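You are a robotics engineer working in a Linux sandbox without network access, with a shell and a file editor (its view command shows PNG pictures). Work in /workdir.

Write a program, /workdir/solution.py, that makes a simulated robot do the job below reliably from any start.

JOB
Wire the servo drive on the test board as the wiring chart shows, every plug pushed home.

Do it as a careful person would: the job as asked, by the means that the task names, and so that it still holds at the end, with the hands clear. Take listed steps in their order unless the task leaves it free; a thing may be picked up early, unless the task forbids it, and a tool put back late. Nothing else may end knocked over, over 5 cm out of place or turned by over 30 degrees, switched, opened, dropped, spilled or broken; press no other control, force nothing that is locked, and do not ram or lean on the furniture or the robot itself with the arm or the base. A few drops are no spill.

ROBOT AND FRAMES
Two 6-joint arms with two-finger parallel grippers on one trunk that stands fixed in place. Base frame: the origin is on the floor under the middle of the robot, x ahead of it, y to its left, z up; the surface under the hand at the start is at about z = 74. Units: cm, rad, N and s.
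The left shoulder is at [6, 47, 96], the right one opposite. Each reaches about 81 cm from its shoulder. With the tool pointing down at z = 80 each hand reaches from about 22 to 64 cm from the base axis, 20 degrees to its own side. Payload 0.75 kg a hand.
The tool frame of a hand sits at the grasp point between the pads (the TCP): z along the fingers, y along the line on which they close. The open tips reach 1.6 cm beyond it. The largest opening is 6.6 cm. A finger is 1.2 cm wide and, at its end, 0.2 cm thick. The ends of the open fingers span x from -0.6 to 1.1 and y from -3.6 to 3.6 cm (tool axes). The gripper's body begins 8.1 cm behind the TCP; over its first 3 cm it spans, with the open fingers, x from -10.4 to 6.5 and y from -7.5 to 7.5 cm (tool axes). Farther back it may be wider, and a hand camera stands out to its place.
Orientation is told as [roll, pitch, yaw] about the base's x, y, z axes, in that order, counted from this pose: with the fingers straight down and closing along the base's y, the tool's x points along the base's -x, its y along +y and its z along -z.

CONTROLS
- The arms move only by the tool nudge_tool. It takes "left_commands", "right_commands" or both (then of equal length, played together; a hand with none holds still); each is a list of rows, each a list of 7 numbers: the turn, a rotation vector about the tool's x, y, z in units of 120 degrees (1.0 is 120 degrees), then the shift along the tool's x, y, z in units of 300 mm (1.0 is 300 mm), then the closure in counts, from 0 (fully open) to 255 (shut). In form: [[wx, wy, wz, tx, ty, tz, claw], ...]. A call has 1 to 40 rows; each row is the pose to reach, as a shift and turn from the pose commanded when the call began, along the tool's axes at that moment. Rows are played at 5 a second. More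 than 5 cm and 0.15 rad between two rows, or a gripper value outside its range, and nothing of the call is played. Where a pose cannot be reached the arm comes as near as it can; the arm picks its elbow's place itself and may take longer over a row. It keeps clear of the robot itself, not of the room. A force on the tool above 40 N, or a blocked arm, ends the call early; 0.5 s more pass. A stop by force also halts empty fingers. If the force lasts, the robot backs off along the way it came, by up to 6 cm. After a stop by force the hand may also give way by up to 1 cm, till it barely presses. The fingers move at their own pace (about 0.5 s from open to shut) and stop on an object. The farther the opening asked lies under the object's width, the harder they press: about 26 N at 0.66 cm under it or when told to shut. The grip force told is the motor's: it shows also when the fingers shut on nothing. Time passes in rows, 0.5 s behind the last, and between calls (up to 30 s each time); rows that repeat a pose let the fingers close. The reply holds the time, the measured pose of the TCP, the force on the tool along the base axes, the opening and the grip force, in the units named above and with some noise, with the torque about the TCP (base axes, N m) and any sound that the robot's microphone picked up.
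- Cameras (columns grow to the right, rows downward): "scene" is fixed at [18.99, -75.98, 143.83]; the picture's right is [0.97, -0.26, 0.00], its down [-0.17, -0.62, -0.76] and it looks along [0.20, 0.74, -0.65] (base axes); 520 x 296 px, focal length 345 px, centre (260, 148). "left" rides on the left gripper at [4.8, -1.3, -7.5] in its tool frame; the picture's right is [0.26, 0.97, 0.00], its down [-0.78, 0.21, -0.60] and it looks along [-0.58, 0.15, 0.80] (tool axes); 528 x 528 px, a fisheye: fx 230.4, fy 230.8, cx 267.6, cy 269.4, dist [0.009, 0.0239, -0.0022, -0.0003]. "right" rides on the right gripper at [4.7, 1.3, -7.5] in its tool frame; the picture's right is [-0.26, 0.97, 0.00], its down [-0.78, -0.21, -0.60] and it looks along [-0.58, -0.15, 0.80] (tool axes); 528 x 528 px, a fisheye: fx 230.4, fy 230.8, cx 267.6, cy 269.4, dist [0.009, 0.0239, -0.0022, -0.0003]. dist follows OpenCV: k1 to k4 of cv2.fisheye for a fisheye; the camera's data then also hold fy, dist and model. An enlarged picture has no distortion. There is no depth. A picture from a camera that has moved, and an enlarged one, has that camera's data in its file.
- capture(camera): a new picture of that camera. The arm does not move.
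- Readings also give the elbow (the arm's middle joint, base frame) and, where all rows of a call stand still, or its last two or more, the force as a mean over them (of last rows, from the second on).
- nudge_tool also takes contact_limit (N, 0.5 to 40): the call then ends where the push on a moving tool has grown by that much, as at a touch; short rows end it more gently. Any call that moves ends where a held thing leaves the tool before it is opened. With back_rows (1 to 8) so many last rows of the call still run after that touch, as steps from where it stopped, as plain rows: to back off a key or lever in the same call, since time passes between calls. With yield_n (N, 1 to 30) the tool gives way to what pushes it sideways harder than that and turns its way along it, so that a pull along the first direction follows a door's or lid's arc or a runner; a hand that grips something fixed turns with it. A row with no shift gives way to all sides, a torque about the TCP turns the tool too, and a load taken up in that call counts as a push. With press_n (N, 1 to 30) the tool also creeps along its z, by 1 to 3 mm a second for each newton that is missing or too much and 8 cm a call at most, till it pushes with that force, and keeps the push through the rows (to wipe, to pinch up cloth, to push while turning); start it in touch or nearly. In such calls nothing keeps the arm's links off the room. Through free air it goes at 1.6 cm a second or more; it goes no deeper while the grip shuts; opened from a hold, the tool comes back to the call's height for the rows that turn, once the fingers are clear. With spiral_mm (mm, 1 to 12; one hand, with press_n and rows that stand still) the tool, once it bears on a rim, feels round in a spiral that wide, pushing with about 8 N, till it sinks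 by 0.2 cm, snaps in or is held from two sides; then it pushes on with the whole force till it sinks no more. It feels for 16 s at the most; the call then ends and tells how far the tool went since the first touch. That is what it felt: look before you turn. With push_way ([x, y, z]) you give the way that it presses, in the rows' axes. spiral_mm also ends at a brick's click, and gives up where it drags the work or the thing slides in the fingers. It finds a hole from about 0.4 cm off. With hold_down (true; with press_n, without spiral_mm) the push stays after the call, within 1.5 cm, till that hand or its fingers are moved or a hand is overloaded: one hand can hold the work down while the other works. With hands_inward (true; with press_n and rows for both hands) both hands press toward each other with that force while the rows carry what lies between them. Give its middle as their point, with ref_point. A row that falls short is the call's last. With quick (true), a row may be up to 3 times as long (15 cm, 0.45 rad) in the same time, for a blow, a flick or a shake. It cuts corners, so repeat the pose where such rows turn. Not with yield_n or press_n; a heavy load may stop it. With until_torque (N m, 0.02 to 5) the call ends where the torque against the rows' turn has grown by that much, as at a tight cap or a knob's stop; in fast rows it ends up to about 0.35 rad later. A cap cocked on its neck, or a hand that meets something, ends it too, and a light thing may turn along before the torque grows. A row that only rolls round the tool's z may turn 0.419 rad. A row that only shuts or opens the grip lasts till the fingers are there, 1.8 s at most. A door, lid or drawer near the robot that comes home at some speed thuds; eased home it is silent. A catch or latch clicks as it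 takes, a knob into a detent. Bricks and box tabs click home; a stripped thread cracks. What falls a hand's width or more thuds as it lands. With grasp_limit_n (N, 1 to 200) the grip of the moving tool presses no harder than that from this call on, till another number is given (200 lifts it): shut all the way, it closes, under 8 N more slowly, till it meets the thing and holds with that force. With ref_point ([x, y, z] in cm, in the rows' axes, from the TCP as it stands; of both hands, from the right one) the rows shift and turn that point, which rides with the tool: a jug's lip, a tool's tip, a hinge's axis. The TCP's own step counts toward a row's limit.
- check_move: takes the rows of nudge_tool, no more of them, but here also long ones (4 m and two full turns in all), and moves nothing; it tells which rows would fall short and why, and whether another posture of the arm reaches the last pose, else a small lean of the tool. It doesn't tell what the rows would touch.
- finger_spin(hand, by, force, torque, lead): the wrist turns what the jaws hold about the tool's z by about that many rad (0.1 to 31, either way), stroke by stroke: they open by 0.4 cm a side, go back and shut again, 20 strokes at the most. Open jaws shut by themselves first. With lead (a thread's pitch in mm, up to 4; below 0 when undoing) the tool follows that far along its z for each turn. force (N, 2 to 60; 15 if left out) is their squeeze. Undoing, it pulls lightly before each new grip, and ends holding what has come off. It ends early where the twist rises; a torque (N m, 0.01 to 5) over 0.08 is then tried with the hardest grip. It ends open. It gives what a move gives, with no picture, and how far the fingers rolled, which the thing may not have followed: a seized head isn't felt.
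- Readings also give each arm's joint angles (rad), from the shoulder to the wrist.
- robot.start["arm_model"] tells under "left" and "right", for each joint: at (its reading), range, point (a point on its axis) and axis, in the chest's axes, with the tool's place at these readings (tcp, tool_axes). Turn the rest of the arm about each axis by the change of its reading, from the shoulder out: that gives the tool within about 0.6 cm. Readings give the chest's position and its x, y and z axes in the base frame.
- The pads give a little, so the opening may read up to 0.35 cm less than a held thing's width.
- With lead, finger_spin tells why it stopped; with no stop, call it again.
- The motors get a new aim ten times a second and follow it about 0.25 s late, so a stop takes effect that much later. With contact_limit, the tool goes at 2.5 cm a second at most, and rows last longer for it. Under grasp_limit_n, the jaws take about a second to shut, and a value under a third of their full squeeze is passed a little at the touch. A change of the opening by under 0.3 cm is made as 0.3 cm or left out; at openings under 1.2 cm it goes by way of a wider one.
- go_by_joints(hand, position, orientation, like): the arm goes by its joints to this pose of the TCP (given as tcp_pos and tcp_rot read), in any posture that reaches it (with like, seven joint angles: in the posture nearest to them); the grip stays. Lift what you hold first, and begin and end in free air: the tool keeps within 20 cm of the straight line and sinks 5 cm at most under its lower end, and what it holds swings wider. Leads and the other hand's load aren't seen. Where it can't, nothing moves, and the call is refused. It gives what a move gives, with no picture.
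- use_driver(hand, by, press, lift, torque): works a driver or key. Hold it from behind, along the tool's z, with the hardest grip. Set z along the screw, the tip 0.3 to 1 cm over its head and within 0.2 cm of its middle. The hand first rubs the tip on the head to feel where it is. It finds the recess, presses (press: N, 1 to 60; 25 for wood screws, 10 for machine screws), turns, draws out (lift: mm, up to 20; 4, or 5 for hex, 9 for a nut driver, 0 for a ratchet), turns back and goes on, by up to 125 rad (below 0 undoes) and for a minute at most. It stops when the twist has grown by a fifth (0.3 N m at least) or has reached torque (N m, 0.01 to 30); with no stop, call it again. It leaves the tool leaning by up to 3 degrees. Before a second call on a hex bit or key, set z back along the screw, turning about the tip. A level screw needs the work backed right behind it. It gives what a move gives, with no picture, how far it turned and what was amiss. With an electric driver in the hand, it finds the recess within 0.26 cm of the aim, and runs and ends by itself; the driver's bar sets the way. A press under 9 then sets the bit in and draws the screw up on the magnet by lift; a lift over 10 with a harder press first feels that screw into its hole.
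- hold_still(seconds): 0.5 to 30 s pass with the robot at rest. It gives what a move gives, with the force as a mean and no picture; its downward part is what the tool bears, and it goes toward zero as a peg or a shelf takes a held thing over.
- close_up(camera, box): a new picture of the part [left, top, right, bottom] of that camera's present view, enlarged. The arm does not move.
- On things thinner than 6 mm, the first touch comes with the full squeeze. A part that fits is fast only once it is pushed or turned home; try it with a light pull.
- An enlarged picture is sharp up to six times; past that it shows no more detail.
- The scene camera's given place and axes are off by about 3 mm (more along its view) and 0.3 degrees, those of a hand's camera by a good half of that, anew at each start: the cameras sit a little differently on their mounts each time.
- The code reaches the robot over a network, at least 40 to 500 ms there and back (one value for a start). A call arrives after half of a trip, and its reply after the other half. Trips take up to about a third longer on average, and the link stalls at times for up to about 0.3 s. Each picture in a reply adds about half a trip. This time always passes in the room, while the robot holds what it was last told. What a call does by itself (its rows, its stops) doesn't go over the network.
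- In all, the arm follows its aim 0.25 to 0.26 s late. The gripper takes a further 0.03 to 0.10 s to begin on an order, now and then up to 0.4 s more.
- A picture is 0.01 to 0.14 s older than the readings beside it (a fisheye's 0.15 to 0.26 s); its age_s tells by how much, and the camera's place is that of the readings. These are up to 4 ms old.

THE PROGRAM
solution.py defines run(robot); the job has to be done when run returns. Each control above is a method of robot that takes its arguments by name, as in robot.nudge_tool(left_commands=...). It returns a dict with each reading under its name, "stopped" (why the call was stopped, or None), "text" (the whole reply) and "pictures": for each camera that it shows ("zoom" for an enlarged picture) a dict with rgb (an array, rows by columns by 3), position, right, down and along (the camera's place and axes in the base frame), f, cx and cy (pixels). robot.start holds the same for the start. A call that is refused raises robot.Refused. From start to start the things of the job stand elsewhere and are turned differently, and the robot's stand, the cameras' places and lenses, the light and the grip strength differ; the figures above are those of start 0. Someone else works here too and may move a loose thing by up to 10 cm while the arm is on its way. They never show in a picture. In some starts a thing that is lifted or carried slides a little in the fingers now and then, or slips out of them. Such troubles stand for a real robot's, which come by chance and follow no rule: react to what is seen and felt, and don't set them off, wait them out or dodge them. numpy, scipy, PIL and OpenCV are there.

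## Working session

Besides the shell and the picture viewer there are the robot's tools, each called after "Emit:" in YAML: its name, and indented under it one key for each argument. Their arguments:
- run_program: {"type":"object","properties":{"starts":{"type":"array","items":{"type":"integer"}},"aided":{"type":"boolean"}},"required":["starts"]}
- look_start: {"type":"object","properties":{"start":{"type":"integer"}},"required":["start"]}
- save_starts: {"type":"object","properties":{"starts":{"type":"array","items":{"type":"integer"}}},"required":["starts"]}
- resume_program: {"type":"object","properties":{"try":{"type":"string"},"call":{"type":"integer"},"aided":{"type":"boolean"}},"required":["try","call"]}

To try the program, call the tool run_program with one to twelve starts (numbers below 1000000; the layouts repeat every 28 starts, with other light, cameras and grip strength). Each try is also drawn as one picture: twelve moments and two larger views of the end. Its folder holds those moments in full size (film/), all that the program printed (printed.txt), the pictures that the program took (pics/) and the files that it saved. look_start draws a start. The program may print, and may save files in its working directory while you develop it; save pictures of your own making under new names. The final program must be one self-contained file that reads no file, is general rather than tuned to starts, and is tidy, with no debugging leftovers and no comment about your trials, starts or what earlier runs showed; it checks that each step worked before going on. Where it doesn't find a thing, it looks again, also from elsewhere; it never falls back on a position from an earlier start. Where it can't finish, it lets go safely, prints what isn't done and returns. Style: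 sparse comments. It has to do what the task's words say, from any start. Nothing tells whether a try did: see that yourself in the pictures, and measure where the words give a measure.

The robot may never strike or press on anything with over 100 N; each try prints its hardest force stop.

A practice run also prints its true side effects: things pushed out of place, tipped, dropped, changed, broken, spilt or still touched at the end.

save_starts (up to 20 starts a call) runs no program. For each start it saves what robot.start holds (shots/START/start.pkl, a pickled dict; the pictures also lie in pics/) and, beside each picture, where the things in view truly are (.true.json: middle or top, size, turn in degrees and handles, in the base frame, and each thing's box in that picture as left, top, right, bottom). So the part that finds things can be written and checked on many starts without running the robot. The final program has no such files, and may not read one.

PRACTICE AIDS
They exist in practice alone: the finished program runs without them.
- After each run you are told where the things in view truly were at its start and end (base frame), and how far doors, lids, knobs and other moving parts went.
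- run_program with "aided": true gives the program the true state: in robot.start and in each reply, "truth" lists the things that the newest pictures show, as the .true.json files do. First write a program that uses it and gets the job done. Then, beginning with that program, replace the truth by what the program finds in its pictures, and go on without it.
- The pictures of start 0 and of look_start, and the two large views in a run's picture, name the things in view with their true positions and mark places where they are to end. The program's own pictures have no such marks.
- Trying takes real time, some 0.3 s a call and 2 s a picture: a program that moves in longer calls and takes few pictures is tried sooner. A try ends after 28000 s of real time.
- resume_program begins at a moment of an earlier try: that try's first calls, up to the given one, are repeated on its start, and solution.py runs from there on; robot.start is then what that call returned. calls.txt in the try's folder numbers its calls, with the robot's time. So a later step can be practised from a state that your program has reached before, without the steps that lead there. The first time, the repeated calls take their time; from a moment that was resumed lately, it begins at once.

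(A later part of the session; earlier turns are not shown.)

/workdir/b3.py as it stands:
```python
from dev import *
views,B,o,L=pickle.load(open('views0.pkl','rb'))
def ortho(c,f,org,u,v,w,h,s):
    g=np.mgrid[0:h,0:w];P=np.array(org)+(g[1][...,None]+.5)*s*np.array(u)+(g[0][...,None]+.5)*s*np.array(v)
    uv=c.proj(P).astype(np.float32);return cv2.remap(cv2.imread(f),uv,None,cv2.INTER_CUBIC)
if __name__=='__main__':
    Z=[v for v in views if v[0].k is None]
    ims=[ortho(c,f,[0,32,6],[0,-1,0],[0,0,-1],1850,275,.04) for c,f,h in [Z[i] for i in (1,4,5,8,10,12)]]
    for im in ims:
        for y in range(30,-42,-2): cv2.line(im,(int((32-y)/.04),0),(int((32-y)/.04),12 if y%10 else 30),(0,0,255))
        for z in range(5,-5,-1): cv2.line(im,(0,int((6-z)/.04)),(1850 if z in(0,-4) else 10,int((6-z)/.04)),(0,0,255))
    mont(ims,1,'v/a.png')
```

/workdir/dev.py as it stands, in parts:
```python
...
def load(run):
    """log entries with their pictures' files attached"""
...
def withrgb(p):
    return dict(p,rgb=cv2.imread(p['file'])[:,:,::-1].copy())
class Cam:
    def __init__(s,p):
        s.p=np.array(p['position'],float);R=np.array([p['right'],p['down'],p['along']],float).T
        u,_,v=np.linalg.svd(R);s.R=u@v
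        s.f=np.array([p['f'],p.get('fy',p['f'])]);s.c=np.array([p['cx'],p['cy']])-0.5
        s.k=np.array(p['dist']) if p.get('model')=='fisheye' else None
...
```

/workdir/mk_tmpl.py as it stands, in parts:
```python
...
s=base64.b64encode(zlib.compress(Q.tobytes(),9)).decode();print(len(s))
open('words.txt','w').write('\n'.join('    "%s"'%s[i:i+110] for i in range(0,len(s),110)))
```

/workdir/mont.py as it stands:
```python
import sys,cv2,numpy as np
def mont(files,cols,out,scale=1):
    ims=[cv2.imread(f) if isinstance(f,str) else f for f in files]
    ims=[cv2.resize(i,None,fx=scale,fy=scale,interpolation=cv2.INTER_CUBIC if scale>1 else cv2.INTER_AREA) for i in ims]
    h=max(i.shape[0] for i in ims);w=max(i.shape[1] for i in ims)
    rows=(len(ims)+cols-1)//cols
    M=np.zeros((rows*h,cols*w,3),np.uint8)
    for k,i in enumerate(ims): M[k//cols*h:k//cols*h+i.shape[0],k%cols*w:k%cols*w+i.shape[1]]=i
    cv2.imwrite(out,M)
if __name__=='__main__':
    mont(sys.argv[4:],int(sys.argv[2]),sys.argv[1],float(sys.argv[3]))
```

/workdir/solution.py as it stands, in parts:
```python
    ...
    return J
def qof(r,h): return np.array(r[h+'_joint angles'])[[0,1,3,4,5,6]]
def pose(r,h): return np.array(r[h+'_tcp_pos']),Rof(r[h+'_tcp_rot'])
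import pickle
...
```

View /workdir/v/a.png

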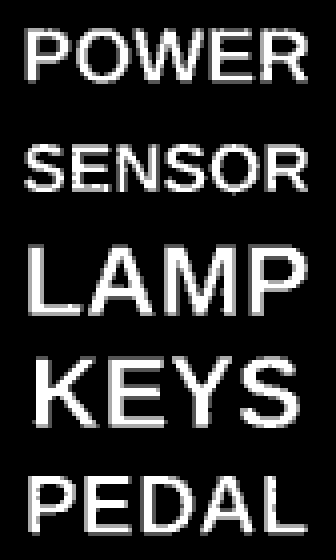

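```bash
cd /workdir; cat > src/a_core.py <<'E'
"""Wires the servo drive: reads the chart, picks up each plug and pushes it into its labelled socket.

All work is done in the board frame (cm): the origin is the middle socket of the control box,
x points into the sockets, y to the left and z up.
"""
import base64
import zlib

import cv2
import numpy as np
from scipy.spatial.transform import Rotation

SIDE = {"left": 1, "right": -1}
OTHER = {"left": "right", "right": "left"}
EX, EY, EZ = np.eye(3)
TABLE = -4.2
TABLE_IN_BASE = 74.0

SOCKETS = [("POWER", 25.87), ("SENSOR", 20.87), ("POWER", 9.2), ("SENSOR", 4.6), ("LAMP", 0.0),
           ("KEYS", -4.6), ("PEDAL", -9.2), ("PEDAL", -19.12), ("KEYS", -27.09), ("LAMP", -35.53)]
HOLES = {"POWER": (1.93, 0.99), "SENSOR": (1.33, 0.79), "LAMP": (0.7,), "KEYS": (1.09,), "PEDAL": (1.09,)}

# The lettering of the five labels, 84 x 28 pixels each.
LETTERING = (
@WORDS@
)
WORDS = dict(zip(HOLES, np.frombuffer(zlib.decompress(base64.b64decode(LETTERING)), np.uint8)
                 .reshape(5, 28, 84).astype(np.float32) / 3))


# ---------------------------------------------------------------- geometry

def turn(vector):
    return cv2.Rodrigues(np.asarray(vector, float))[0]


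def turn_of(R):
    return Rotation.from_matrix(R).as_rotvec()


def unit(v):
    return v / (np.linalg.norm(v, axis=-1, keepdims=True) + 1e-12)


def wrap(angle):
    return (angle + np.pi) % (2 * np.pi) - np.pi


def frame(R, p):
    T = np.eye(4)
    T[:3, :3], T[:3, 3] = R, p
    return T


def inverse(T):
    return frame(T[:3, :3].T, -T[:3, :3].T @ T[:3, 3])


def apply(T, points):
    return np.asarray(points, float) @ T[:3, :3].T + T[:3, 3]


def shifted(T, by):
    return frame(T[:3, :3], T[:3, 3] + by)


def stepped(T, step):
    """T moved by a shift and a rotation vector along its own axes."""
    return T @ frame(turn(step[3:]), step[:3])


def step_between(A, B):
    D = inverse(A) @ B
    return np.r_[D[:3, 3], turn_of(D[:3, :3])]


DOWN = np.diag([-1.0, 1.0, -1.0])


def tool_pose(position, yaw=0.0, lean=0.0):
    """Fingers down, leaning forward by lean, with the camera behind them."""
    return frame(turn(EZ * yaw) @ turn(-EY * lean) @ DOWN, position)


def links(hand, q):
    """Shoulder, elbow, wrist and the tool's frame, in the base frame."""
    s = SIDE[hand]
    shoulder = np.array([6.0, 47.0 * s, 96.0])
    R = turn(-EZ * s * q[0]) @ turn(EY * q[1])
    elbow = shoulder + R @ [6.0, 0.0, 30.0]
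    R = R @ turn(EY * (q[2] - np.pi / 2))
    wrist = elbow + 30.0 * R[:, 0]
    R = R @ turn(-EX * s * q[3]) @ turn(EY * q[4]) @ turn(-EX * s * q[5])
    return shoulder, elbow, wrist, frame(R @ turn(EY * np.pi / 2), wrist + 19.97 * R[:, 0])


def forward(hand, q):
    return links(hand, q)[3]


def joints_for(hand, T):
    """Joint angles with the elbow up and the wrist bent down; None beyond reach."""
    s = SIDE[hand]
    w = T[:3, 3] - 19.97 * T[:3, 2] - [6.0, 47.0 * s, 96.0]
    upper, crook, d = np.hypot(6, 30), np.arctan2(6, 30), np.linalg.norm(w)
    if not 3.0 < d < upper + 29.99:
        return None
    q0 = -s * np.arctan2(w[1], w[0])
    q1 = np.arctan2(np.hypot(w[0], w[1]), w[2]) - np.arccos((upper ** 2 + d * d - 900) / (2 * upper * d)) - crook
    q2 = np.pi - np.arccos((upper ** 2 + 900 - d * d) / (60 * upper)) + crook
    M = (turn(-EZ * s * q0) @ turn(EY * (q1 + q2 - np.pi / 2))).T @ T[:3, :3] @ turn(-EY * np.pi / 2)
    return np.array([q0, q1, q2, -s * np.arctan2(M[1, 0], -M[2, 0]), np.arccos(np.clip(M[0, 0], -1, 1)),
                     -s * np.arctan2(M[0, 1], M[0, 2])])


def slopes(function, x, h=1e-4):
    f = function(x)
    return f, np.stack([(function(x + h * e) - f) / h for e in np.eye(len(x))], -1)


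def read_joints(reply, hand):
    return np.array(reply[hand + "_joint angles"])[[0, 1, 3, 4, 5, 6]]


def read_pose(reply, hand):
    return frame(Rotation.from_euler("xyz", reply[hand + "_tcp_rot"]).as_matrix() @ DOWN, reply[hand + "_tcp_pos"])


# ---------------------------------------------------------------- pictures

class View:
    """A picture of a hand camera with its lens; T is the camera's frame on the board."""

    def __init__(self, picture, hand, q):
        self.rgb, self.hand, self.q = np.ascontiguousarray(picture["rgb"]), hand, q
        u, _, v = np.linalg.svd(np.array([picture["right"], picture["down"], picture["along"]], float).T)
        self.read = frame(u @ v, picture["position"])
        self.f = np.array([picture["f"], picture.get("fy", picture["f"])])
        self.c = np.array([picture["cx"], picture["cy"]]) - 0.5
        self.k = np.array(picture["dist"]) if picture.get("model") == "fisheye" else None
        self.T = None

    def stretch(self, angle):
        a = angle * angle
        return 1 + a * (self.k[0] + a * (self.k[1] + a * (self.k[2] + a * self.k[3])))

    def pixels(self, X):
        """Pixels of points given in the camera's own frame."""
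        if self.k is None:
            return X[..., :2] / np.maximum(X[..., 2:], 1e-3) * self.f + self.c
        r = np.hypot(X[..., 0], X[..., 1]) + 1e-9
        angle = np.minimum(np.arctan2(r, X[..., 2]), 1.6)
        return X[..., :2] * (angle * self.stretch(angle) / r)[..., None] * self.f + self.c

    def project(self, points, T=None):
        return self.pixels(apply(inverse(self.T if T is None else T), points))

    def shows(self, uv):
        size = np.array(self.rgb.shape[1::-1])
        inside = ((uv > 1) & (uv < size - 2)).all(-1)
        return inside if self.k is None else inside & (np.linalg.norm(uv - size / 2, axis=-1) < 0.49 * size[0])

    def sample(self, points, image=None):
        uv = self.project(points).astype(np.float32)
        return cv2.remap(self.rgb if image is None else image, uv, None, cv2.INTER_CUBIC), self.shows(uv)


def grid(corner, right, down, columns, rows, pitch):
    v, u = (np.mgrid[:rows, :columns] + 0.5) * pitch
    return np.asarray(corner, float) + u[..., None] * right + v[..., None] * down


def peak(score):
    """Best score and its place (column, row), to a fraction of a pixel; None at the border."""
    _, best, _, (u, v) = cv2.minMaxLoc(score)
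    if not (0 < u < score.shape[1] - 1 and 0 < v < score.shape[0] - 1):
        return best, None
    fine = [0.5 * (a - c) / min(a - 2 * b + c, -1e-9) for a, b, c in (score[v, u - 1:u + 2], score[v - 1:v + 2, u])]
    return best, np.array([u, v]) + fine


def match(image, template):
    score = cv2.matchTemplate(image, template, cv2.TM_CCOEFF_NORMED)
    return np.nan_to_num(score, nan=0.0, posinf=0.0, neginf=0.0)


# ---------------------------------------------------------------- the board

PITCH = 0.05


def socket_print(word):
    """Label and hole as they appear on a unit's face: y from 2.5 to -2.5, z from 3 to -1.4."""
    P = grid((0, 2.5, 3.0), -EY, -EZ, 100, 88, PITCH)
    y, z, size = np.abs(P[..., 1]), np.abs(P[..., 2]), HOLES[word]
    outside = np.hypot(y, z) - size[0] / 2 if len(size) == 1 else np.maximum(y - size[0] / 2, z - size[1] / 2)
    ink = np.clip(0.5 - outside / PITCH, 0, 1).astype(np.float32)
    ink[8:36, 8:92] = WORDS[word]
    return 1 - ink


PRINTS = {word: socket_print(word) for word in HOLES}
PATCHES = [(7, 8, 43, 28), (50, 8, 43, 28), (24, 44, 52, 32)]


def grey_of(view):
    return cv2.cvtColor(view.rgb, cv2.COLOR_RGB2GRAY).astype(np.float32)


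def find_marks(view, reach, least=0.8):
    """Label halves and holes near where the view's pose puts them: board points and their pixels."""
    grey, n = grey_of(view), int(round(reach / PITCH))
    points, seen, names = [], [], []
    for index, (word, y) in enumerate(SOCKETS):
        centre = np.array([0.0, y, 1.0])
        uv = view.project([centre, centre + 0.1 * EY, centre + 0.1 * EZ])
        blur = 0.1 / (np.linalg.norm(uv[1:] - uv[0], axis=1) + 1e-9) / PITCH
        if not view.shows(uv[0]) or view.T[0, 3] > -1 or blur.max() > 6:
            continue
        model = cv2.GaussianBlur(PRINTS[word], (0, 0), 0.7 * blur[0] + 0.2, sigmaY=0.7 * blur[1] + 0.2)
        corner = np.array([0, y + 2.5 + n * PITCH, 3 + n * PITCH])
        flat, inside = view.sample(grid(corner, -EY, -EZ, 100 + 2 * n, 88 + 2 * n, PITCH), grey)
        for part, (u, v, w, h) in enumerate(PATCHES):
            if not inside[v + n:v + n + h, u + n:u + n + w].all():
                continue
            best, at = peak(match(flat[v:v + h + 2 * n, u:u + w + 2 * n], model[v:v + h, u:u + w]))
            if at is not None and best > (least + 0.1 if part == 2 else least):
                point = np.array([0, y + 2.5 - (u + w / 2) * PITCH, 3 - (v + h / 2) * PITCH])
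                points.append(point)
                seen.append(view.project(point - np.r_[0, at - n] * PITCH))
                names.append((index, part))
    return np.array(points), np.array(seen), names


def search_board(view):
    """Score and base-frame pose (x, y, z, yaw) of the board; the view's T is in the base frame."""
    pitch, grey = 0.125, grey_of(view)
    small = {word: cv2.GaussianBlur(cv2.resize(image, (40, 35), interpolation=cv2.INTER_AREA), (0, 0), 0.8)[2:31, 2:38]
             for word, image in PRINTS.items()}
    height, found = TABLE_IN_BASE - TABLE, (0.0, None)
    for x in np.arange(37.0, 64.0, 0.75):
        for yaw in np.arange(-0.15, 0.16, 0.05):
            right = -turn(EZ * yaw) @ EY
            corner = np.array([x, -5, height + 5.75]) - 60 * right
            flat, inside = view.sample(grid(corner, right, -EZ, 1040, 77, pitch), grey)
            flat[~inside] = 0
            flat += np.float32(2) * (np.indices(flat.shape).sum(0) % 2)
            scores = {word: cv2.dilate(np.maximum(match(flat, image) - 0.45, 0), np.ones((5, 5)))
                      for word, image in small.items()}
            total = sum(scores[word][:, int((26 - y) / pitch):][:, :500] for word, y in SOCKETS)
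            _, best, _, (u, v) = cv2.minMaxLoc(total)
            best -= 0.02 * abs(v - 24)
            if best > found[0]:
                origin = corner + (u * pitch + 2.25 + 26) * right
                found = (best, np.array([origin[0], origin[1], height + (24 - v) * pitch, yaw]))
    return found


class Calibration:
    """Kalman filter over the board's pose and, for each arm, its joint offsets and its camera's seat."""

    PART = {"left": slice(4, 16), "right": slice(16, 28)}

    def __init__(self):
        arm = [0.02, 0.012, 0.012, 0.035, 0.035, 0.035] + [0.25] * 3 + [0.004] * 3
        self.x = np.r_[48.0, -6.0, TABLE_IN_BASE - TABLE, 0.0, np.zeros(24)]
        self.P = np.diag(np.r_[3.0, 3.0, 0.05, 0.08, arm, arm] ** 2)

    def board(self, x=None):
        x = self.x if x is None else x
        return frame(turn(EZ * x[3]), x[:3])

    def offsets(self, hand):
        return self.x[self.PART[hand]][:6]

    def true(self, hand, q, read, x=None):
        """Where a frame that rides on the hand truly is on the board."""
        x = self.x if x is None else x
        return inverse(self.board(x)) @ forward(hand, q + x[self.PART[hand]][:6]) @ inverse(forward(hand, q)) @ read

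    def camera(self, view, x=None):
        x = self.x if x is None else x
        return stepped(self.true(view.hand, view.q, view.read, x), x[self.PART[view.hand]][6:])

    def joints(self, hand, T):
        q = joints_for(hand, self.board() @ T)
        return None if q is None else q - self.offsets(hand)

    def fit(self, view, points, seen, softness):
        """State, covariance, camera pose and pixel errors that explain one picture's marks."""
        prior = np.r_[self.x, np.zeros(6)]
        spread = np.diag(np.r_[np.zeros(28), [0.04] * 3, [0.0012] * 3] ** 2)
        spread[:28, :28] = self.P
        weight, x = np.linalg.inv(spread), prior.copy()
        used = np.r_[0:4, self.PART[view.hand], 28:34]

        def place(values):
            state = x.copy()
            state[used] = values
            return stepped(self.camera(view, state), state[28:])

        for soft in softness:
            error, part = slopes(lambda values: (view.project(points, place(values)) - seen).ravel(), x[used])
            J = np.zeros((len(error), 34))
            J[:, used] = part
            w = np.repeat(1 / (1 + (error.reshape(-1, 2) ** 2).sum(1) / soft ** 2), 2) / (0.6 * soft) ** 2
            H = J.T @ (J * w[:, None]) + weight
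            x = x - np.linalg.solve(H, J.T @ (w * error) + weight @ (x - prior))
        T = place(x[used])
        return x[:28], np.linalg.inv(H)[:28, :28], T, np.linalg.norm(view.project(points, T) - seen, axis=1)

    def doubt(self, view):
        """How far from their predicted places the marks may lie, in cm."""
        T = self.camera(view)
        y = np.clip(T[1, 3] + np.array([-15, 0, 15]), -36, 26)
        points = apply(inverse(T), np.c_[np.zeros(3), y, np.ones(3)])
        _, J = slopes(lambda x: apply(self.camera(view, x), points).ravel(), self.x)
        return 3 * np.sqrt(np.diag(J @ self.P @ J.T).max())

    def observe(self, view, learn=True, start=None):
        """Sets the view's pose from the labels that it shows; returns the marks that agree with it."""
        view.T = self.camera(view) if start is None else start
        reach, scale = np.clip(self.doubt(view) + 0.25, 0.4, 1.6), view.f[0] / 230
        for radius, softness in ((reach, (12, 6, 3, 1.5, 0.8)), (0.25, (3, 1.5, 0.8, 0.5, 0.4))):
            points, seen, names = find_marks(view, radius)
            if len(names) < 3:
                view.T = self.camera(view)
                return []
            x, P, view.T, error = self.fit(view, points, seen, np.array(softness) * np.sqrt(scale))
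        good = [name for name, e in zip(names, error) if e < 0.8 * scale]
        if len(good) < max(3, 0.6 * len(names)):
            view.T = self.camera(view)
            return []
        if learn and len(good) >= 5:
            self.x, self.P = x, P
        return good

    def acquire(self, view):
        view.T = view.read
        score, pose = search_board(view)
        if score < 1.0:
            return False
        self.x[[0, 1, 3]] = pose[[0, 1, 3]]
        return len(self.observe(view, start=inverse(self.board(pose)) @ view.read)) >= 8
E
cat > build.py <<'E'
import sys,glob
def core(parts='abcdefgh'):
    s='\n\n'.join(open(f).read() for f in sorted(glob.glob('src/*.py')) if f[4] in parts)
    return s.replace('@WORDS@',open('words.txt').read())
if __name__=='__main__':
    s=core();open('S.py','w').write(s)
    for f in sys.argv[1:]: s+='\n\n'+open(f).read()
    open('solution.py','w').write(s)
E
python3 build.py; cat > t1.py <<'E'
from dev import load,withrgb,np
from S import *
import time,sys
for run in sys.argv[1:]:
    cal=Calibration();first=True
    for n,kw,e in load(run):
        if 'left_tcp_pos' in e: last=e
        if n=='capture':
            h=kw['camera'];v=View(withrgb(e['pictures'][h]),h,read_joints(last,h));t=time.time()
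            if first:
                if v.read[1,3]>18: continue
                print('acq',cal.acquire(v),cal.x[:4],time.time()-t);first=False;continue
            T0=cal.camera(v);d=cal.doubt(v);g=cal.observe(v);s=step_between(T0,v.T)
            pts,seen,_=find_marks(v,.25)
            print(h,len(g),'doubt %.2f'%d,s[:3].round(2),np.degrees(s[3:]).round(2),'px %.2f'%(np.median(np.linalg.norm(v.project(pts)-seen,axis=1)) if len(pts) else 0),'%.2fs'%(time.time()-t))
    print(cal.x[:4]);
    for h in SIDE: y=cal.x[cal.PART[h]];sd=np.sqrt(np.diag(cal.P))[cal.PART[h]];print(np.degrees(y[:6]).round(2),y[6:9].round(2),np.degrees(y[9:]).round(2),'sd',np.degrees(sd[:6]).round(2),sd[6:9].round(2))
E
python3 t1.py runs/006_start0;  python3 t1.py runs/006_start28 | tail -12
```

```text
acq True [54.019 -5.738 78.196  0.038] 3.3356688022613525
left 19 doubt 1.10 [-0.02  0.05  0.32] [-0.38 -0.02 -0.06] px 0.08 0.08s
left 21 doubt 0.25 [0.   0.03 0.02] [0.06 0.01 0.01] px 0.07 0.08s
left 24 doubt 0.25 [ 0.05 -0.01  0.03] [-0.08  0.07 -0.01] px 0.08 0.09s
left 26 doubt 0.23 [ 0.   -0.02 -0.03] [-0.01  0.09  0.01] px 0.06 0.09s
left 12 doubt 0.53 [0.02 0.06 0.09] [0.06 0.13 0.04] px 0.08 0.08s
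left 5 doubt 0.58 [ 0.14 -0.12 -0.2 ] [ 0.07 -0.02  0.01] px 0.06 0.06s
left 6 doubt 0.22 [-0.03 -0.06 -0.05] [ 0.11 -0.03 -0.05] px 0.07 0.07s
left 11 doubt 0.25 [-0.19  0.1  -0.2 ] [ 0.15  0.11 -0.22] px 0.21 0.07s
left 16 doubt 0.17 [-0.01 -0.03  0.03] [ 0.01 -0.07 -0.13] px 0.09 0.09s
left 9 doubt 0.17 [ 0.12 -0.01  0.12] [-0.04  0.05  0.03] px 0.20 0.06s
left 6 doubt 0.09 [-0.01  0.03  0.01] [-0.05 -0.01 -0.  ] px 0.05 0.07s
left 16 doubt 0.08 [ 0.01 -0.01  0.02] [0.   0.01 0.03] px 0.06 0.08s
left 4 doubt 0.08 [-0.03 -0.01  0.01] [ 0.01 -0.03 -0.  ] px 0.06 0.08s
left 0 doubt 0.11 [0. 0. 0.] [0. 0. 0.] px 0.00 0.02s
left 3 doubt 0.10 [-0.04 -0.04 -0.02] [ 0.04 -0.03 -0.01] px 0.04 0.06s
left 12 doubt 0.06 [ 0.03  0.   -0.02] [-0.02  0.    0.06] px 0.09 0.08s
left 8 doubt 0.08 [-0.    0.02  0.  ] [-0.05 -0.    0.  ] px 0.06 0.08s
left 18 doubt 0.08 [-0.02 -0.03  0.03] [ 0.03  0.03 -0.01] px 0.08 0.08s
left 16 doubt 0.06 [-0.01  0.01  0.04] [-0.02  0.01  0.04] px 0.08 0.08s
left 12 doubt 0.07 [ 0.03 -0.03  0.02] [-0.    0.03  0.04] px 0.10 0.07s
right 0 doubt 4.97 [0. 0. 0.] [0. 0. 0.] px 0.00 0.02s
right 0 doubt 5.00 [0. 0. 0.] [0. 0. 0.] px 0.00 0.03s
right 0 doubt 4.94 [0. 0. 0.] [0. 0. 0.] px 0.00 0.03s
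right 3 doubt 4.90 [0.15 0.27 1.57] [-1.67 -1.24  0.2 ] px 0.31 0.09s
right 15 doubt 4.88 [0.03 0.42 2.66] [-1.61 -2.93  0.91] px 0.13 0.09s
right 21 doubt 0.48 [-0.    0.   -0.08] [ 0.25 -0.13 -0.17] px 0.07 0.08s
right 22 doubt 0.22 [0.01 0.02 0.  ] [ 0.02 -0.09 -0.01] px 0.06 0.09s
right 22 doubt 0.24 [-0.03 -0.03 -0.03] [-0.01 -0.16 -0.06] px 0.11 0.09s
right 11 doubt 0.45 [ 0.01 -0.15  0.1 ] [ 0.09 -0.03 -0.14] px 0.11 0.09s
right 12 doubt 0.37 [-0.06 -0.09  0.15] [-0.19  0.12 -0.05] px 0.25 0.07s
right 11 doubt 0.29 [0.04 0.02 0.02] [-0.07  0.13  0.06] px 0.17 0.09s
right 17 doubt 0.14 [-0.05 -0.02  0.02] [ 0.05  0.08 -0.12] px 0.16 0.08s
right 24 doubt 0.08 [0.02 0.04 0.01] [-0.02  0.04 -0.01] px 0.07 0.09s
right 9 doubt 0.10 [0.03 0.02 0.01] [-0.04  0.04 -0.07] px 0.09 0.08s
right 8 doubt 0.08 [-0.01 -0.01  0.03] [ 0.03  0.02 -0.02] px 0.07 0.08s
right 7 doubt 0.17 [-0.   -0.01 -0.04] [-0.05  0.04  0.  ] px 0.10 0.06s
right 14 doubt 0.06 [-0.01 -0.    0.  ] [ 0.04 -0.    0.03] px 0.11 0.08s
right 6 doubt 0.15 [0.   0.01 0.03] [-0.03 -0.    0.01] px 0.11 0.07s
right 21 doubt 0.06 [-0.06 -0.01  0.01] [0.03 0.   0.05] px 0.11 0.09s
right 16 doubt 0.12 [0.03 0.   0.04] [-0.01  0.05 -0.01] px 0.11 0.08s
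right 11 doubt 0.06 [-0.02 -0.04  0.01] [ 0.03 -0.01  0.05] px 0.10 0.09s
right 6 doubt 0.10 [-0.04 -0.05  0.08] [0.09 0.03 0.03] px 0.20 0.08s
right 8 doubt 0.08 [ 0.02  0.05 -0.  ] [-0.11  0.02  0.02] px 0.06 0.09s
right 7 doubt 0.09 [ 0.01 -0.05 -0.01] [ 0.07  0.02 -0.03] px 0.22 0.06s
[52.028 -7.024 78.292 -0.015]
[ 1.05 -0.34  0.37 -0.59 -2.25  0.14] [ 0.33  0.48 -0.01] [ 0.44 -0.1  -0.11] sd [0.05 0.07 0.09 0.06 0.07 0.24] [0.04 0.05 0.04]
[-1.04 -0.29  0.    1.04  2.6   1.51] [0.03 0.19 0.63] [0.16 0.01 0.03] sd [0.05 0.09 0.11 0.05 0.07 0.23] [0.03 0.04 0.03]
right 7 doubt 0.17 [ 0.03 -0.01 -0.04] [-0.04  0.06  0.01] px 0.06 0.06s
right 16 doubt 0.06 [-0.02 -0.01 -0.01] [ 0.03 -0.02  0.04] px 0.09 0.08s
right 0 doubt 0.14 [0. 0. 0.] [0. 0. 0.] px 0.00 0.03s
right 22 doubt 0.06 [-0.03 -0.02 -0.01] [ 0.04 -0.    0.05] px 0.15 0.09s
right 17 doubt 0.12 [0.04 0.03 0.04] [-0.08  0.09 -0.03] px 0.09 0.07s
right 13 doubt 0.06 [-0.02 -0.04 -0.  ] [ 0.03 -0.    0.06] px 0.13 0.09s
right 7 doubt 0.10 [-0.06 -0.04  0.09] [0.05 0.02 0.02] px 0.21 0.08s
right 9 doubt 0.08 [ 0.02  0.04 -0.  ] [-0.09  0.01  0.01] px 0.14 0.08s
right 8 doubt 0.09 [-0.   -0.04  0.  ] [ 0.05  0.01 -0.04] px 0.21 0.06s
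[51.942 -7.016 78.301 -0.015]
[ 1.05 -0.39  0.42 -0.57 -2.18 -0.1 ] [0.2  0.23 0.07] [ 0.22 -0.14 -0.12] sd [0.05 0.08 0.09 0.06 0.07 0.24] [0.04 0.05 0.04]
[-1.   -0.39  0.14  1.05  2.55  1.61] [-0.17  0.09  0.48] [0.11 0.06 0.1 ] sd [0.05 0.09 0.11 0.05 0.06 0.23] [0.03 0.04 0.03]
```

```bash
cd /workdir; cat > t2.py <<'E'
from dev import load,withrgb,np
from S import *
import sys
for run in sys.argv[1:]:
    aim={};rows=[];prev={}
    for n,kw,e in load(run):
        if n=='go_by_joints': aim[kw['hand']]=frame(Rotation.from_euler('xyz',kw['orientation']).as_matrix()@DOWN,kw['position'])
        if n=='nudge_tool':
            h='left' if 'left_commands' in kw else 'right';r=np.array(kw[h+'_commands'])
            f=lambda r:joints_for(h,stepped(aim[h],np.r_[r[3:6]*30,r[:3]*2*np.pi/3]))
            if len(r)>5:
                qc=f(r[-1]);q=joints_for(h,read_pose(e,h));s,el,w,T=links(h,q)
                rows.append(np.r_[SIDE[h],np.linalg.norm((w-s)[:2]),np.linalg.norm((w-el)[:2]),(qc-f(r[-5]))*1e3,(q-qc)*1e3])
            aim[h]=stepped(aim[h],np.r_[r[-1,3:6]*30,r[-1,:3]*2*np.pi/3])
    rows=np.array(rows)
    for s in (1,-1):
      print(run,s)
      for j in range(6):
        for d in (1,-1):
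            m=(rows[:,0]==s)&(rows[:,3+j]*d>(30 if j==1 else 15));o=rows[m];o=o[np.argsort(o[:,1])]
            print('  j',j,d,' '.join(('%d:%.0f'%(x[1],x[9+j]) if j in(1,2) else '%.0f'%x[9+j]) for x in o))
E
python3 t2.py runs/006_start0 runs/006_start28; cat > t3.py <<'E'
from b3 import *
Z=[v for v in views if v[0].k is None]
# edge lines along y: elevation of each edge as seen from every view
for i in (1,4,5,6,8,9,10,11,12):
    c,f,h=Z[i];y=c.p[1]
    im=ortho(c,f,[0,y+2,-2.5],[0,-1,0],[0,0,-1],200,150,.02).astype(float).mean(1)
    rg=im[:,2]-im[:,1];k=np.argmin(np.gradient(rg)[50:])+50
    print(i,c.p.round(2),-2.5-(k+.5)*.02)
    globals().setdefault('A',[]).append((c.p[0],c.p[2],-2.5-(k+.5)*.02))
A=np.array(A);s=(A[:,2]-A[:,1])/(0-A[:,0]);M=np.c_[np.ones(len(A)),-s];print(np.linalg.lstsq(M,A[:,2],rcond=None)[:2])
E
python3 t3.py
```

```text
1 [-18.64  27.13  10.46] -4.3100000000000005
4 [-18.4    9.47   7.37] -4.27
5 [-18.26   3.25  10.24] -4.33
6 [-18.08  -2.87   7.16] -4.29
8 [-15.73 -25.43   9.92] -4.33
9 [-15.66 -19.1    7.97] -4.3100000000000005
10 [-15.61 -13.11  10.84] -4.37
11 [-15.74  -7.42   7.75] -4.33
12 [-15.89  -1.55  10.59] -4.37
(array([-4.121, -0.252]), array([0.001]))Traceback (most recent call last):
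  File "/workdir/t2.py", line 13, in <module>
    rows.append(np.r_[SIDE[h],np.linalg.norm((w-s)[:2]),np.linalg.norm((w-el)[:2]),(qc-f(r[-5]))*1e3,(q-qc)*1e3])
                                                                                    ~~^~~~~~~~~
TypeError: unsupported operand type(s) for -: 'NoneType' and 'float'
```

```bash
cd /workdir; sed -i 's/if len(r)>5:/if len(r)>5 and f(r[-1]) is not None and f(r[-5]) is not None:/' t2.py; python3 t2.py runs/006_start0 runs/006_start28; python3 - <<'E'
from dev import *
for n,kw,e in load('runs/006_start0'):
    if e.get('stopped') or ('text' in e and not e['text'].startswith('t:') and n=='nudge_tool'): print(n,e['stopped'],e['text'][:300].split('\nt:')[0])
E
```

```text
runs/006_start0 1
  j 0 1 -29
  j 0 -1 -307 4 3 -173 -145 -143 -2 -38
  j 1 1 51:-132 52:-90 54:-247
  j 1 -1 27:138 31:-3 35:36 36:95 36:-69 37:11 53:-143
  j 2 1 27:-81 31:65 35:3 35:-5 36:-76 36:176 37:35 37:62 53:371
  j 2 -1 38:16 51:270 52:197 54:520
  j 3 1 150 -11 2 204 3 2 1 51 -38
  j 3 -1 112 -44 74
  j 4 1 -90 -12 -230 -198 -320
  j 4 -1 -199 0 6 -222 -220 -193 -235
  j 5 1 -180 -9 -111 -146
  j 5 -1 -518 -393 10 0 -490 -167 -293 -143 46
runs/006_start0 -1
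  j 0 1 -4 -1 -8
  j 0 -1 3 -126 6 7 3 -57 -49 -44 5 -28 5
  j 1 1 22:-0 34:1 45:3 45:6 52:2 55:-101 55:-16
  j 1 -1 26:100 27:23 34:41 37:102 40:48 42:53 47:25
  j 2 1 22:-1 26:-67 27:4 34:2 37:-112 40:-27 42:-35 47:18 49:7
  j 2 -1 34:16 45:15 45:8 52:20 55:215 55:44
  j 3 1 53 -9 -17 117 -2 -62 1 -25
  j 3 -1 16 6 27 42 3
  j 4 1 -5 0 -78 -11 -142 -71
  j 4 -1 -0 -51 5 -2 -75 -59 -2
  j 5 1 3 -7 2 -2 -96 0 -92
  j 5 -1 -237 13 28 -248 -147 -156 13 -25
runs/006_start28 1
  j 0 1 -33
  j 0 -1 -322 0 3 -172 -144 -147 5 -40
  j 1 1 52:-127 52:-80 55:-237
  j 1 -1 27:143 31:-3 35:40 36:97 36:-60 37:19 54:-141
  j 2 1 27:-84 31:65 35:-1 35:-1 36:-80 36:174 37:41 37:56 54:367
  j 2 -1 38:1 52:259 52:172 55:498
  j 3 1 155 -4 1 205 2 0 1 52 -27
  j 3 -1 113 -55 77
  j 4 1 -93 5 -223 -187 -316
  j 4 -1 -198 1 10 -234 -220 -198 -237
  j 5 1 -169 -3 -118 -157
  j 5 -1 -536 -392 8 0 -493 -171 -297 -143 34
runs/006_start28 -1
  j 0 1 -6 -2 -10
  j 0 -1 11 -151 5 8 -1 -67 -63 -54 5 -36 0
  j 1 1 22:0 35:3 45:6 45:-1 53:14 55:-104 55:-16
  j 1 -1 26:120 27:20 34:40 37:125 41:50 42:60 47:29
  j 2 1 22:-7 26:-91 27:7 34:-4 37:-144 41:-35 42:-52 47:9 49:2
  j 2 -1 35:8 45:15 45:21 53:4 55:221 55:36
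  j 3 1 68 1 -2 136 -2 -75 1 -31
  j 3 -1 39 12 44 65 8
  j 4 1 -13 -8 -82 -5 -155 -81
  j 4 -1 4 -58 4 4 -93 -71 -5
  j 5 1 -18 -16 -4 1 -122 -2 -117
  j 5 -1 -293 4 14 -296 -187 -213 6 -45
```

```bash
cd /workdir; sed -i 's/\[0.25\] \* 3 + \[0.004\] \* 3/[0.3] * 3 + [0.004] * 3/' src/a_core.py; cat > src/b_arm.py <<'E'
# ---------------------------------------------------------------- arms

ROW_SHIFT, ROW_TURN = 4.6, 0.14
JOINT_LOW = np.array([-2.9, -1.7, 0.42, -2.9, 0.22, -2.95])
JOINT_HIGH = np.array([2.9, 1.19, 2.95, 2.9, 2.12, 2.95])
OPEN = 6.6


class Trouble(Exception):
    """A step did not work and has to be tried anew."""


def claw_for(opening):
    return float(np.clip(255 * (1 - opening / OPEN), 0, 255))


def blend(A, B, share):
    return frame(turn(share * turn_of(B[:3, :3] @ A[:3, :3].T)) @ A[:3, :3], A[:3, 3] + share * (B[:3, 3] - A[:3, 3]))


def line(A, B, shift, angle):
    step = step_between(A, B)
    n = int(max(1, np.ceil(np.linalg.norm(step[:3]) / shift), np.ceil(np.linalg.norm(step[3:]) / angle)))
    return [blend(A, B, k / n) for k in range(1, n + 1)]


class Arm:
    """Moves one arm in the board frame, leading each joint by the lag that its friction causes."""

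    def __init__(self, robot, hand, calibration):
        self.robot, self.hand, self.cal, self.side = robot, hand, calibration, SIDE[hand]
        self.reply = robot.start
        self.aim = read_pose(self.reply, hand)
        self.aim_known = False
        self.claw = 0.0
        self.way = np.ones(6)

    def joints(self):
        rough, fine = read_joints(self.reply, self.hand), joints_for(self.hand, read_pose(self.reply, self.hand))
        return fine if fine is not None and np.abs(fine - rough).max() < 0.02 else rough

    def pose(self):
        return self.cal.true(self.hand, self.joints(), read_pose(self.reply, self.hand))

    def width(self):
        return self.reply[self.hand + "_gripper_width"]

    def force(self):
        return self.cal.board()[:3, :3].T @ np.array(self.reply[self.hand + "_ft_force"])

    def reaches(self, T, spare=0.0):
        q = self.cal.joints(self.hand, T)
        return q is not None and (q > JOINT_LOW + spare).all() and (q < JOINT_HIGH - spare).all()

    def lag(self, q, way):
        """How far each joint stops from its command after moving up (way 1) or down (way -1)."""
        shoulder, _, wrist, _ = links(self.hand, q)
        lifting = 0.0009 * np.linalg.norm((wrist - shoulder)[:2])
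        return np.where(way > 0, [-0.003, 0.003, -0.003, -0.002, -0.003, -0.002],
                        [0.003, lifting, 0.013, 0.004, 0.004, 0.002])

    def play(self, aims, **options):
        """Plays commanded poses of the base frame; returns why the robot stopped early, if it did."""
        poses, last = [], self.aim
        for aim in aims:
            poses += line(last, aim, ROW_SHIFT, ROW_TURN)
            last = aim
        for k in range(0, len(poses), 40):
            steps = [step_between(self.aim, T) for T in poses[k:k + 40]]
            rows = [[*map(float, s[3:] / (2 * np.pi / 3)), *map(float, s[:3] / 30), self.claw] for s in steps]
            self.reply = self.robot.nudge_tool(**{self.hand + "_commands": rows}, **options)
            self.aim = poses[k:k + 40][-1]
            if self.reply["stopped"]:
                self.aim, self.aim_known = read_pose(self.reply, self.hand), False
                return self.reply["stopped"]
        return None

    def commands(self, poses):
        last, aims = self.joints(), []
        for T in poses:
            q = self.cal.joints(self.hand, T)
            if q is None:
                raise Trouble("a pose is out of reach")
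            moved = np.abs(q - last) > 0.002
            self.way = np.where(moved, np.sign(q - last), self.way)
            last = np.where(moved, q, last)
            aims.append(forward(self.hand, q - self.lag(q, self.way)))
        return aims

    def move(self, *poses, shift=2.6, angle=0.11, settle=1, **options):
        path, last = [], self.pose()
        for T in poses:
            path += line(last, T, shift, angle)
            last = T
        return self.play(self.commands(path + [last] * settle), **options)

    def jump(self, T):
        """Goes by joints to a pose in free air, which also makes the commanded pose known."""
        q = self.cal.joints(self.hand, T)
        if q is None:
            raise Trouble("a pose is out of reach")
        aim = forward(self.hand, q)
        self.reply = self.robot.go_by_joints(
            hand=self.hand, position=aim[:3, 3].tolist(), like=np.insert(q, 2, 0.0).tolist(),
            orientation=Rotation.from_matrix(aim[:3, :3] @ DOWN).as_euler("xyz").tolist())
        self.aim, self.aim_known = aim, not self.reply["stopped"]

    def grip(self, opening, **options):
        self.claw = claw_for(opening)
        return self.play([self.aim] * 2, **options)

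    def look(self, box=None):
        if box is None:
            picture = self.robot.capture(camera=self.hand)["pictures"][self.hand]
        else:
            picture = self.robot.close_up(camera=self.hand, box=[int(v) for v in box])["pictures"]["zoom"]
        view = View(picture, self.hand, self.joints())
        view.T = self.cal.camera(view)
        return view
E
cat > devlog.py <<'E'
import pickle
class Logged:
    def __init__(s,robot):
        s.r=robot;s.Refused=robot.Refused;s.start=robot.start;s.log=[];s.add('start',{},robot.start)
    def add(s,name,kw,r):
        e={k:v for k,v in r.items() if k!='pictures'}
        e['pictures']={c:{k:v for k,v in p.items() if k!='rgb'} for c,p in r.get('pictures',{}).items()}
        s.log.append((name,kw,e))
        if 'truth' in r: s.truth=r['truth']
    def note(s,**kw): s.log.append(('note',kw,{}))
    def __getattr__(s,name):
        def f(**kw):
            r=getattr(s.r,name)(**kw);s.add(name,kw,r);return r
        return f
    def save(s): pickle.dump(s.log,open('log.pkl','wb'))
OUT=open('o.txt','w')
def say(*a): print(*a,file=OUT,flush=True)
np.set_printoptions(precision=2,suppress=True,linewidth=200)
def run(robot):
    robot=Logged(robot)
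    try: main(robot)
    finally: robot.save()
E
cat > exp.py <<'E'
def calibrate(robot):
    cal=Calibration();A={h:Arm(robot,h,cal) for h in SIDE}
    for h,a in A.items(): a.jump(inverse(cal.board())@tool_pose([30,30*a.side,98],0,0.5))
    for h,a in A.items():
        a.move(inverse(cal.board())@tool_pose([31,8*a.side-3,94],0,0.9),settle=2);v=a.look()
        if h=='left': say('acq',cal.acquire(v),cal.x[:4])
        else: say(len(cal.observe(v)))
        for p,yaw,lean in (([-12,4*a.side,10],0,0.8),([-11,14*a.side-4,7],0,0.45),([-16,20*a.side-4,10],0.9*a.side,0.45),([-20,26*a.side,20],0,0.5)):
            a.move(tool_pose(p,yaw,lean),settle=2);v=a.look();say(h,len(cal.observe(v)),step_between(tool_pose(p,yaw,lean),a.pose()))
    return cal,A
def plugs(robot,cal):
    out={}
    for t in robot.start['truth']:
        if 'plug' in t['name']:
            out.setdefault(t['name'][:-5],[]).append((apply(inverse(cal.board()),t['centre']),np.radians(t['yaw'])+np.pi/2-cal.x[3]))
    return {k:sorted(v,key=lambda p:-p[0][1]) for k,v in out.items()}
def zoomat(a,P,half):
    v=a.view0;uv=v.project(P,a.cal.camera(View(dict(a.pic),a.hand,a.joints())));return a.look([*(uv-half),*(uv+half)])
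def main(robot):
    cal,A=calibrate(robot);PL=plugs(robot,cal)
    for h in SIDE:
        a=A[h]
        for claw in (60,110,140,170,200,255,0):
            a.claw=claw;a.play([a.aim]*3);say(claw,a.width());a.look()
    a=A['right']
    for col in PL:
        P,yaw=PL[col][1]
        for back,up,y2,lean in ((3,9,0,0.7),(-1,9,yaw,0.3)):
            T=tool_pose(P+up*EZ+back*np.array([np.cos(y2),np.sin(y2),0]),y2,lean)
            if not a.reaches(T): say('no',col);continue
            a.move(T,settle=2);v=a.look();n=len(cal.observe(v));uv=v.project(P);a.look([*(uv-60),*(uv+60)]);robot.note(col=col,P=P,yaw=yaw,T=v.T,n=n)
    a.move(tool_pose([-20,-26,20],0,0.5))
    a=A['left'];P,yaw=PL['blue'][0];d=np.array([np.cos(yaw),np.sin(yaw),0])
    G=tool_pose(P+EZ*0.8-0.4*d,yaw,0.45);a.claw=claw_for(3.4)
    a.move(shifted(G,6*EZ),settle=2);a.look();a.move(shifted(G,1.5*EZ),settle=2);a.look()
    for k in range(8):
        a.move(shifted(G,(1.0-0.3*k)*EZ));say('down',1-0.3*k,a.pose()[:3,3]-G[:3,3],a.force())
    a.look();a.grip(0);say(a.reply['text']);v=a.look();say(a.pose()[:3,3]-G[:3,3])
    a.move(shifted(G,5*EZ),settle=2);v=a.look();uv=v.project(apply(a.pose(),[-0.5,0,0.8]));a.look([*(uv-60),*(uv+60)])
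    a.move(shifted(G,8*EZ),tool_pose([-7,-2,3],0,0.45),settle=2);v=a.look();say(len(cal.observe(v)),a.width());a.look([*(uv-60),*(uv+60)])
    robot.note(x=cal.x,P=cal.P)
E
python3 build.py devlog.py exp.py
```

```text
(no output)
```

Emit:
run_program:
  starts: [0]
  aided: true

```text
start 0: the program crashed; ended at 71 s after 53 calls; force stops 0; side effects: none; picture: runs/008_start0/film.png
truly, at the start (base frame, cm): black lead middle [46.7, -7.6, 74.3]; black plug middle [45.5, 11.6, 74.7], turned 3.0 degrees; black plug middle [47.8, -26.9, 74.7], turned -177.0 degrees; yellow lead middle [39.9, -17.6, 74.3]; yellow plug middle [39.5, 1.7, 74.7], turned 1.0 degrees; yellow plug middle [40.0, -36.9, 74.7], turned -179.0 degrees; blue lead middle [35.7, -4.4, 74.4]; blue plug middle [35.0, 14.7, 74.8], turned 7.0 degrees; blue plug middle [31.0, -22.8, 74.8], turned 156.0 degrees; green lead middle [33.9, -15.6, 74.4]; green plug middle [35.5, 3.9, 74.8], turned -5.0 degrees; green plug middle [32.0, -35.1, 74.8], turned 175.0 degrees; red lead middle [30.6, 0.2, 74.3]; red plug middle [32.4, 26.3, 74.8], turned -4.0 degrees; red plug middle [28.5, -25.9, 74.8], turned 177.0 degrees; wiring chart middle [75.0, -1.7, 87.3], turned -89.0 degrees
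truly, at the end (base frame, cm): black lead middle [46.7, -7.6, 74.3]; black plug middle [45.5, 11.6, 74.7], turned 3.0 degrees; black plug middle [47.8, -26.9, 74.7], turned -177.0 degrees; yellow lead middle [39.9, -17.6, 74.3]; yellow plug middle [39.5, 1.7, 74.7], turned 1.0 degrees; yellow plug middle [40.0, -36.9, 74.7], turned -179.0 degrees; blue lead middle [35.7, -4.4, 74.4]; blue plug middle [35.0, 14.7, 74.8], turned 7.0 degrees; blue plug middle [31.0, -22.8, 74.8], turned 156.0 degrees; green lead middle [33.9, -15.6, 74.4]; green plug middle [35.5, 3.9, 74.8], turned -5.0 degrees; green plug middle [32.0, -35.1, 74.8], turned 175.0 degrees; red lead middle [30.6, 0.2, 74.3]; red plug middle [32.4, 26.3, 74.8], turned -4.0 degrees; red plug middle [28.5, -25.9, 74.8], turned 177.0 degrees; wiring chart middle [75.0, -1.7, 87.3], turned -89.0 degrees
Traceback (most recent call last):
  File "solution.py", line 501, in run
    try: main(robot)
         ~~~~^^^^^^^
  File "solution.py", line 535, in main
    a.move(T,settle=2);v=a.look();n=len(cal.observe(v));uv=v.project(P);a.look([*(uv-60),*(uv+60)]);robot.note(col=col,P=P,yaw=yaw,T=v.T,n=n)
                                                                        ~~~~~~^^^^^^^^^^^^^^^^^^^^^
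  File "solution.py", line 475, in look
    picture = self.robot.close_up(camera=self.hand, box=[int(v) for v in box])["pictures"]["zoom"]
              ~~~~~~~~~~~~~~~~~~~^^^^^^^^^^^^^^^^^^^^^^^^^^^^^^^^^^^^^^^^^^^^^
  File "solution.py", line 493, in f
    r=getattr(s.r,name)(**kw);s.add(name,kw,r);return r
Refused: -1 is not a number from 0 to 528
```

```bash
cd /workdir; cat runs/008_start0/o.txt | grep -v '^right_\|^chest'; python3 - <<'E'
from dev import *
mont([cv2.imread(f)[::-1,::-1] for f in sorted(glob.glob(f'runs/008_start0/pics/*zoom.png'))],4,'v/a.png',0.85)
E
```

```text
acq True [53.5  -5.43 78.2   0.04]
left 24 [ 0.03  0.43  0.36 -0.   -0.01 -0.  ]
left 5 [ 0.19  0.03  0.16 -0.    0.    0.  ]
left 7 [ 0.29 -0.19 -0.17  0.    0.    0.  ]
left 20 [ 0.07  0.15  0.24 -0.    0.   -0.  ]
9
right 27 [0.05 0.34 0.13 0.   0.01 0.01]
right 4 [ 0.05 -0.08  0.27  0.    0.    0.  ]
right 6 [ 0.07 -0.59  0.02  0.01  0.    0.  ]
right 23 [ 0.01  0.03  0.25  0.   -0.    0.  ]
60 5.02
110 3.8
140 3.0
170 2.2
200 1.41
255 0.0
0 6.61
60 5.02
110 3.8
140 3.0
170 2.2
200 1.41
255 0.0
0 6.57Traceback (most recent call last):
  File "<stdin>", line 2, in <module>
  File "/workdir/mont.py", line 5, in mont
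    h=max(i.shape[0] for i in ims);w=max(i.shape[1] for i in ims)
ValueError: max() iterable argument is empty
```

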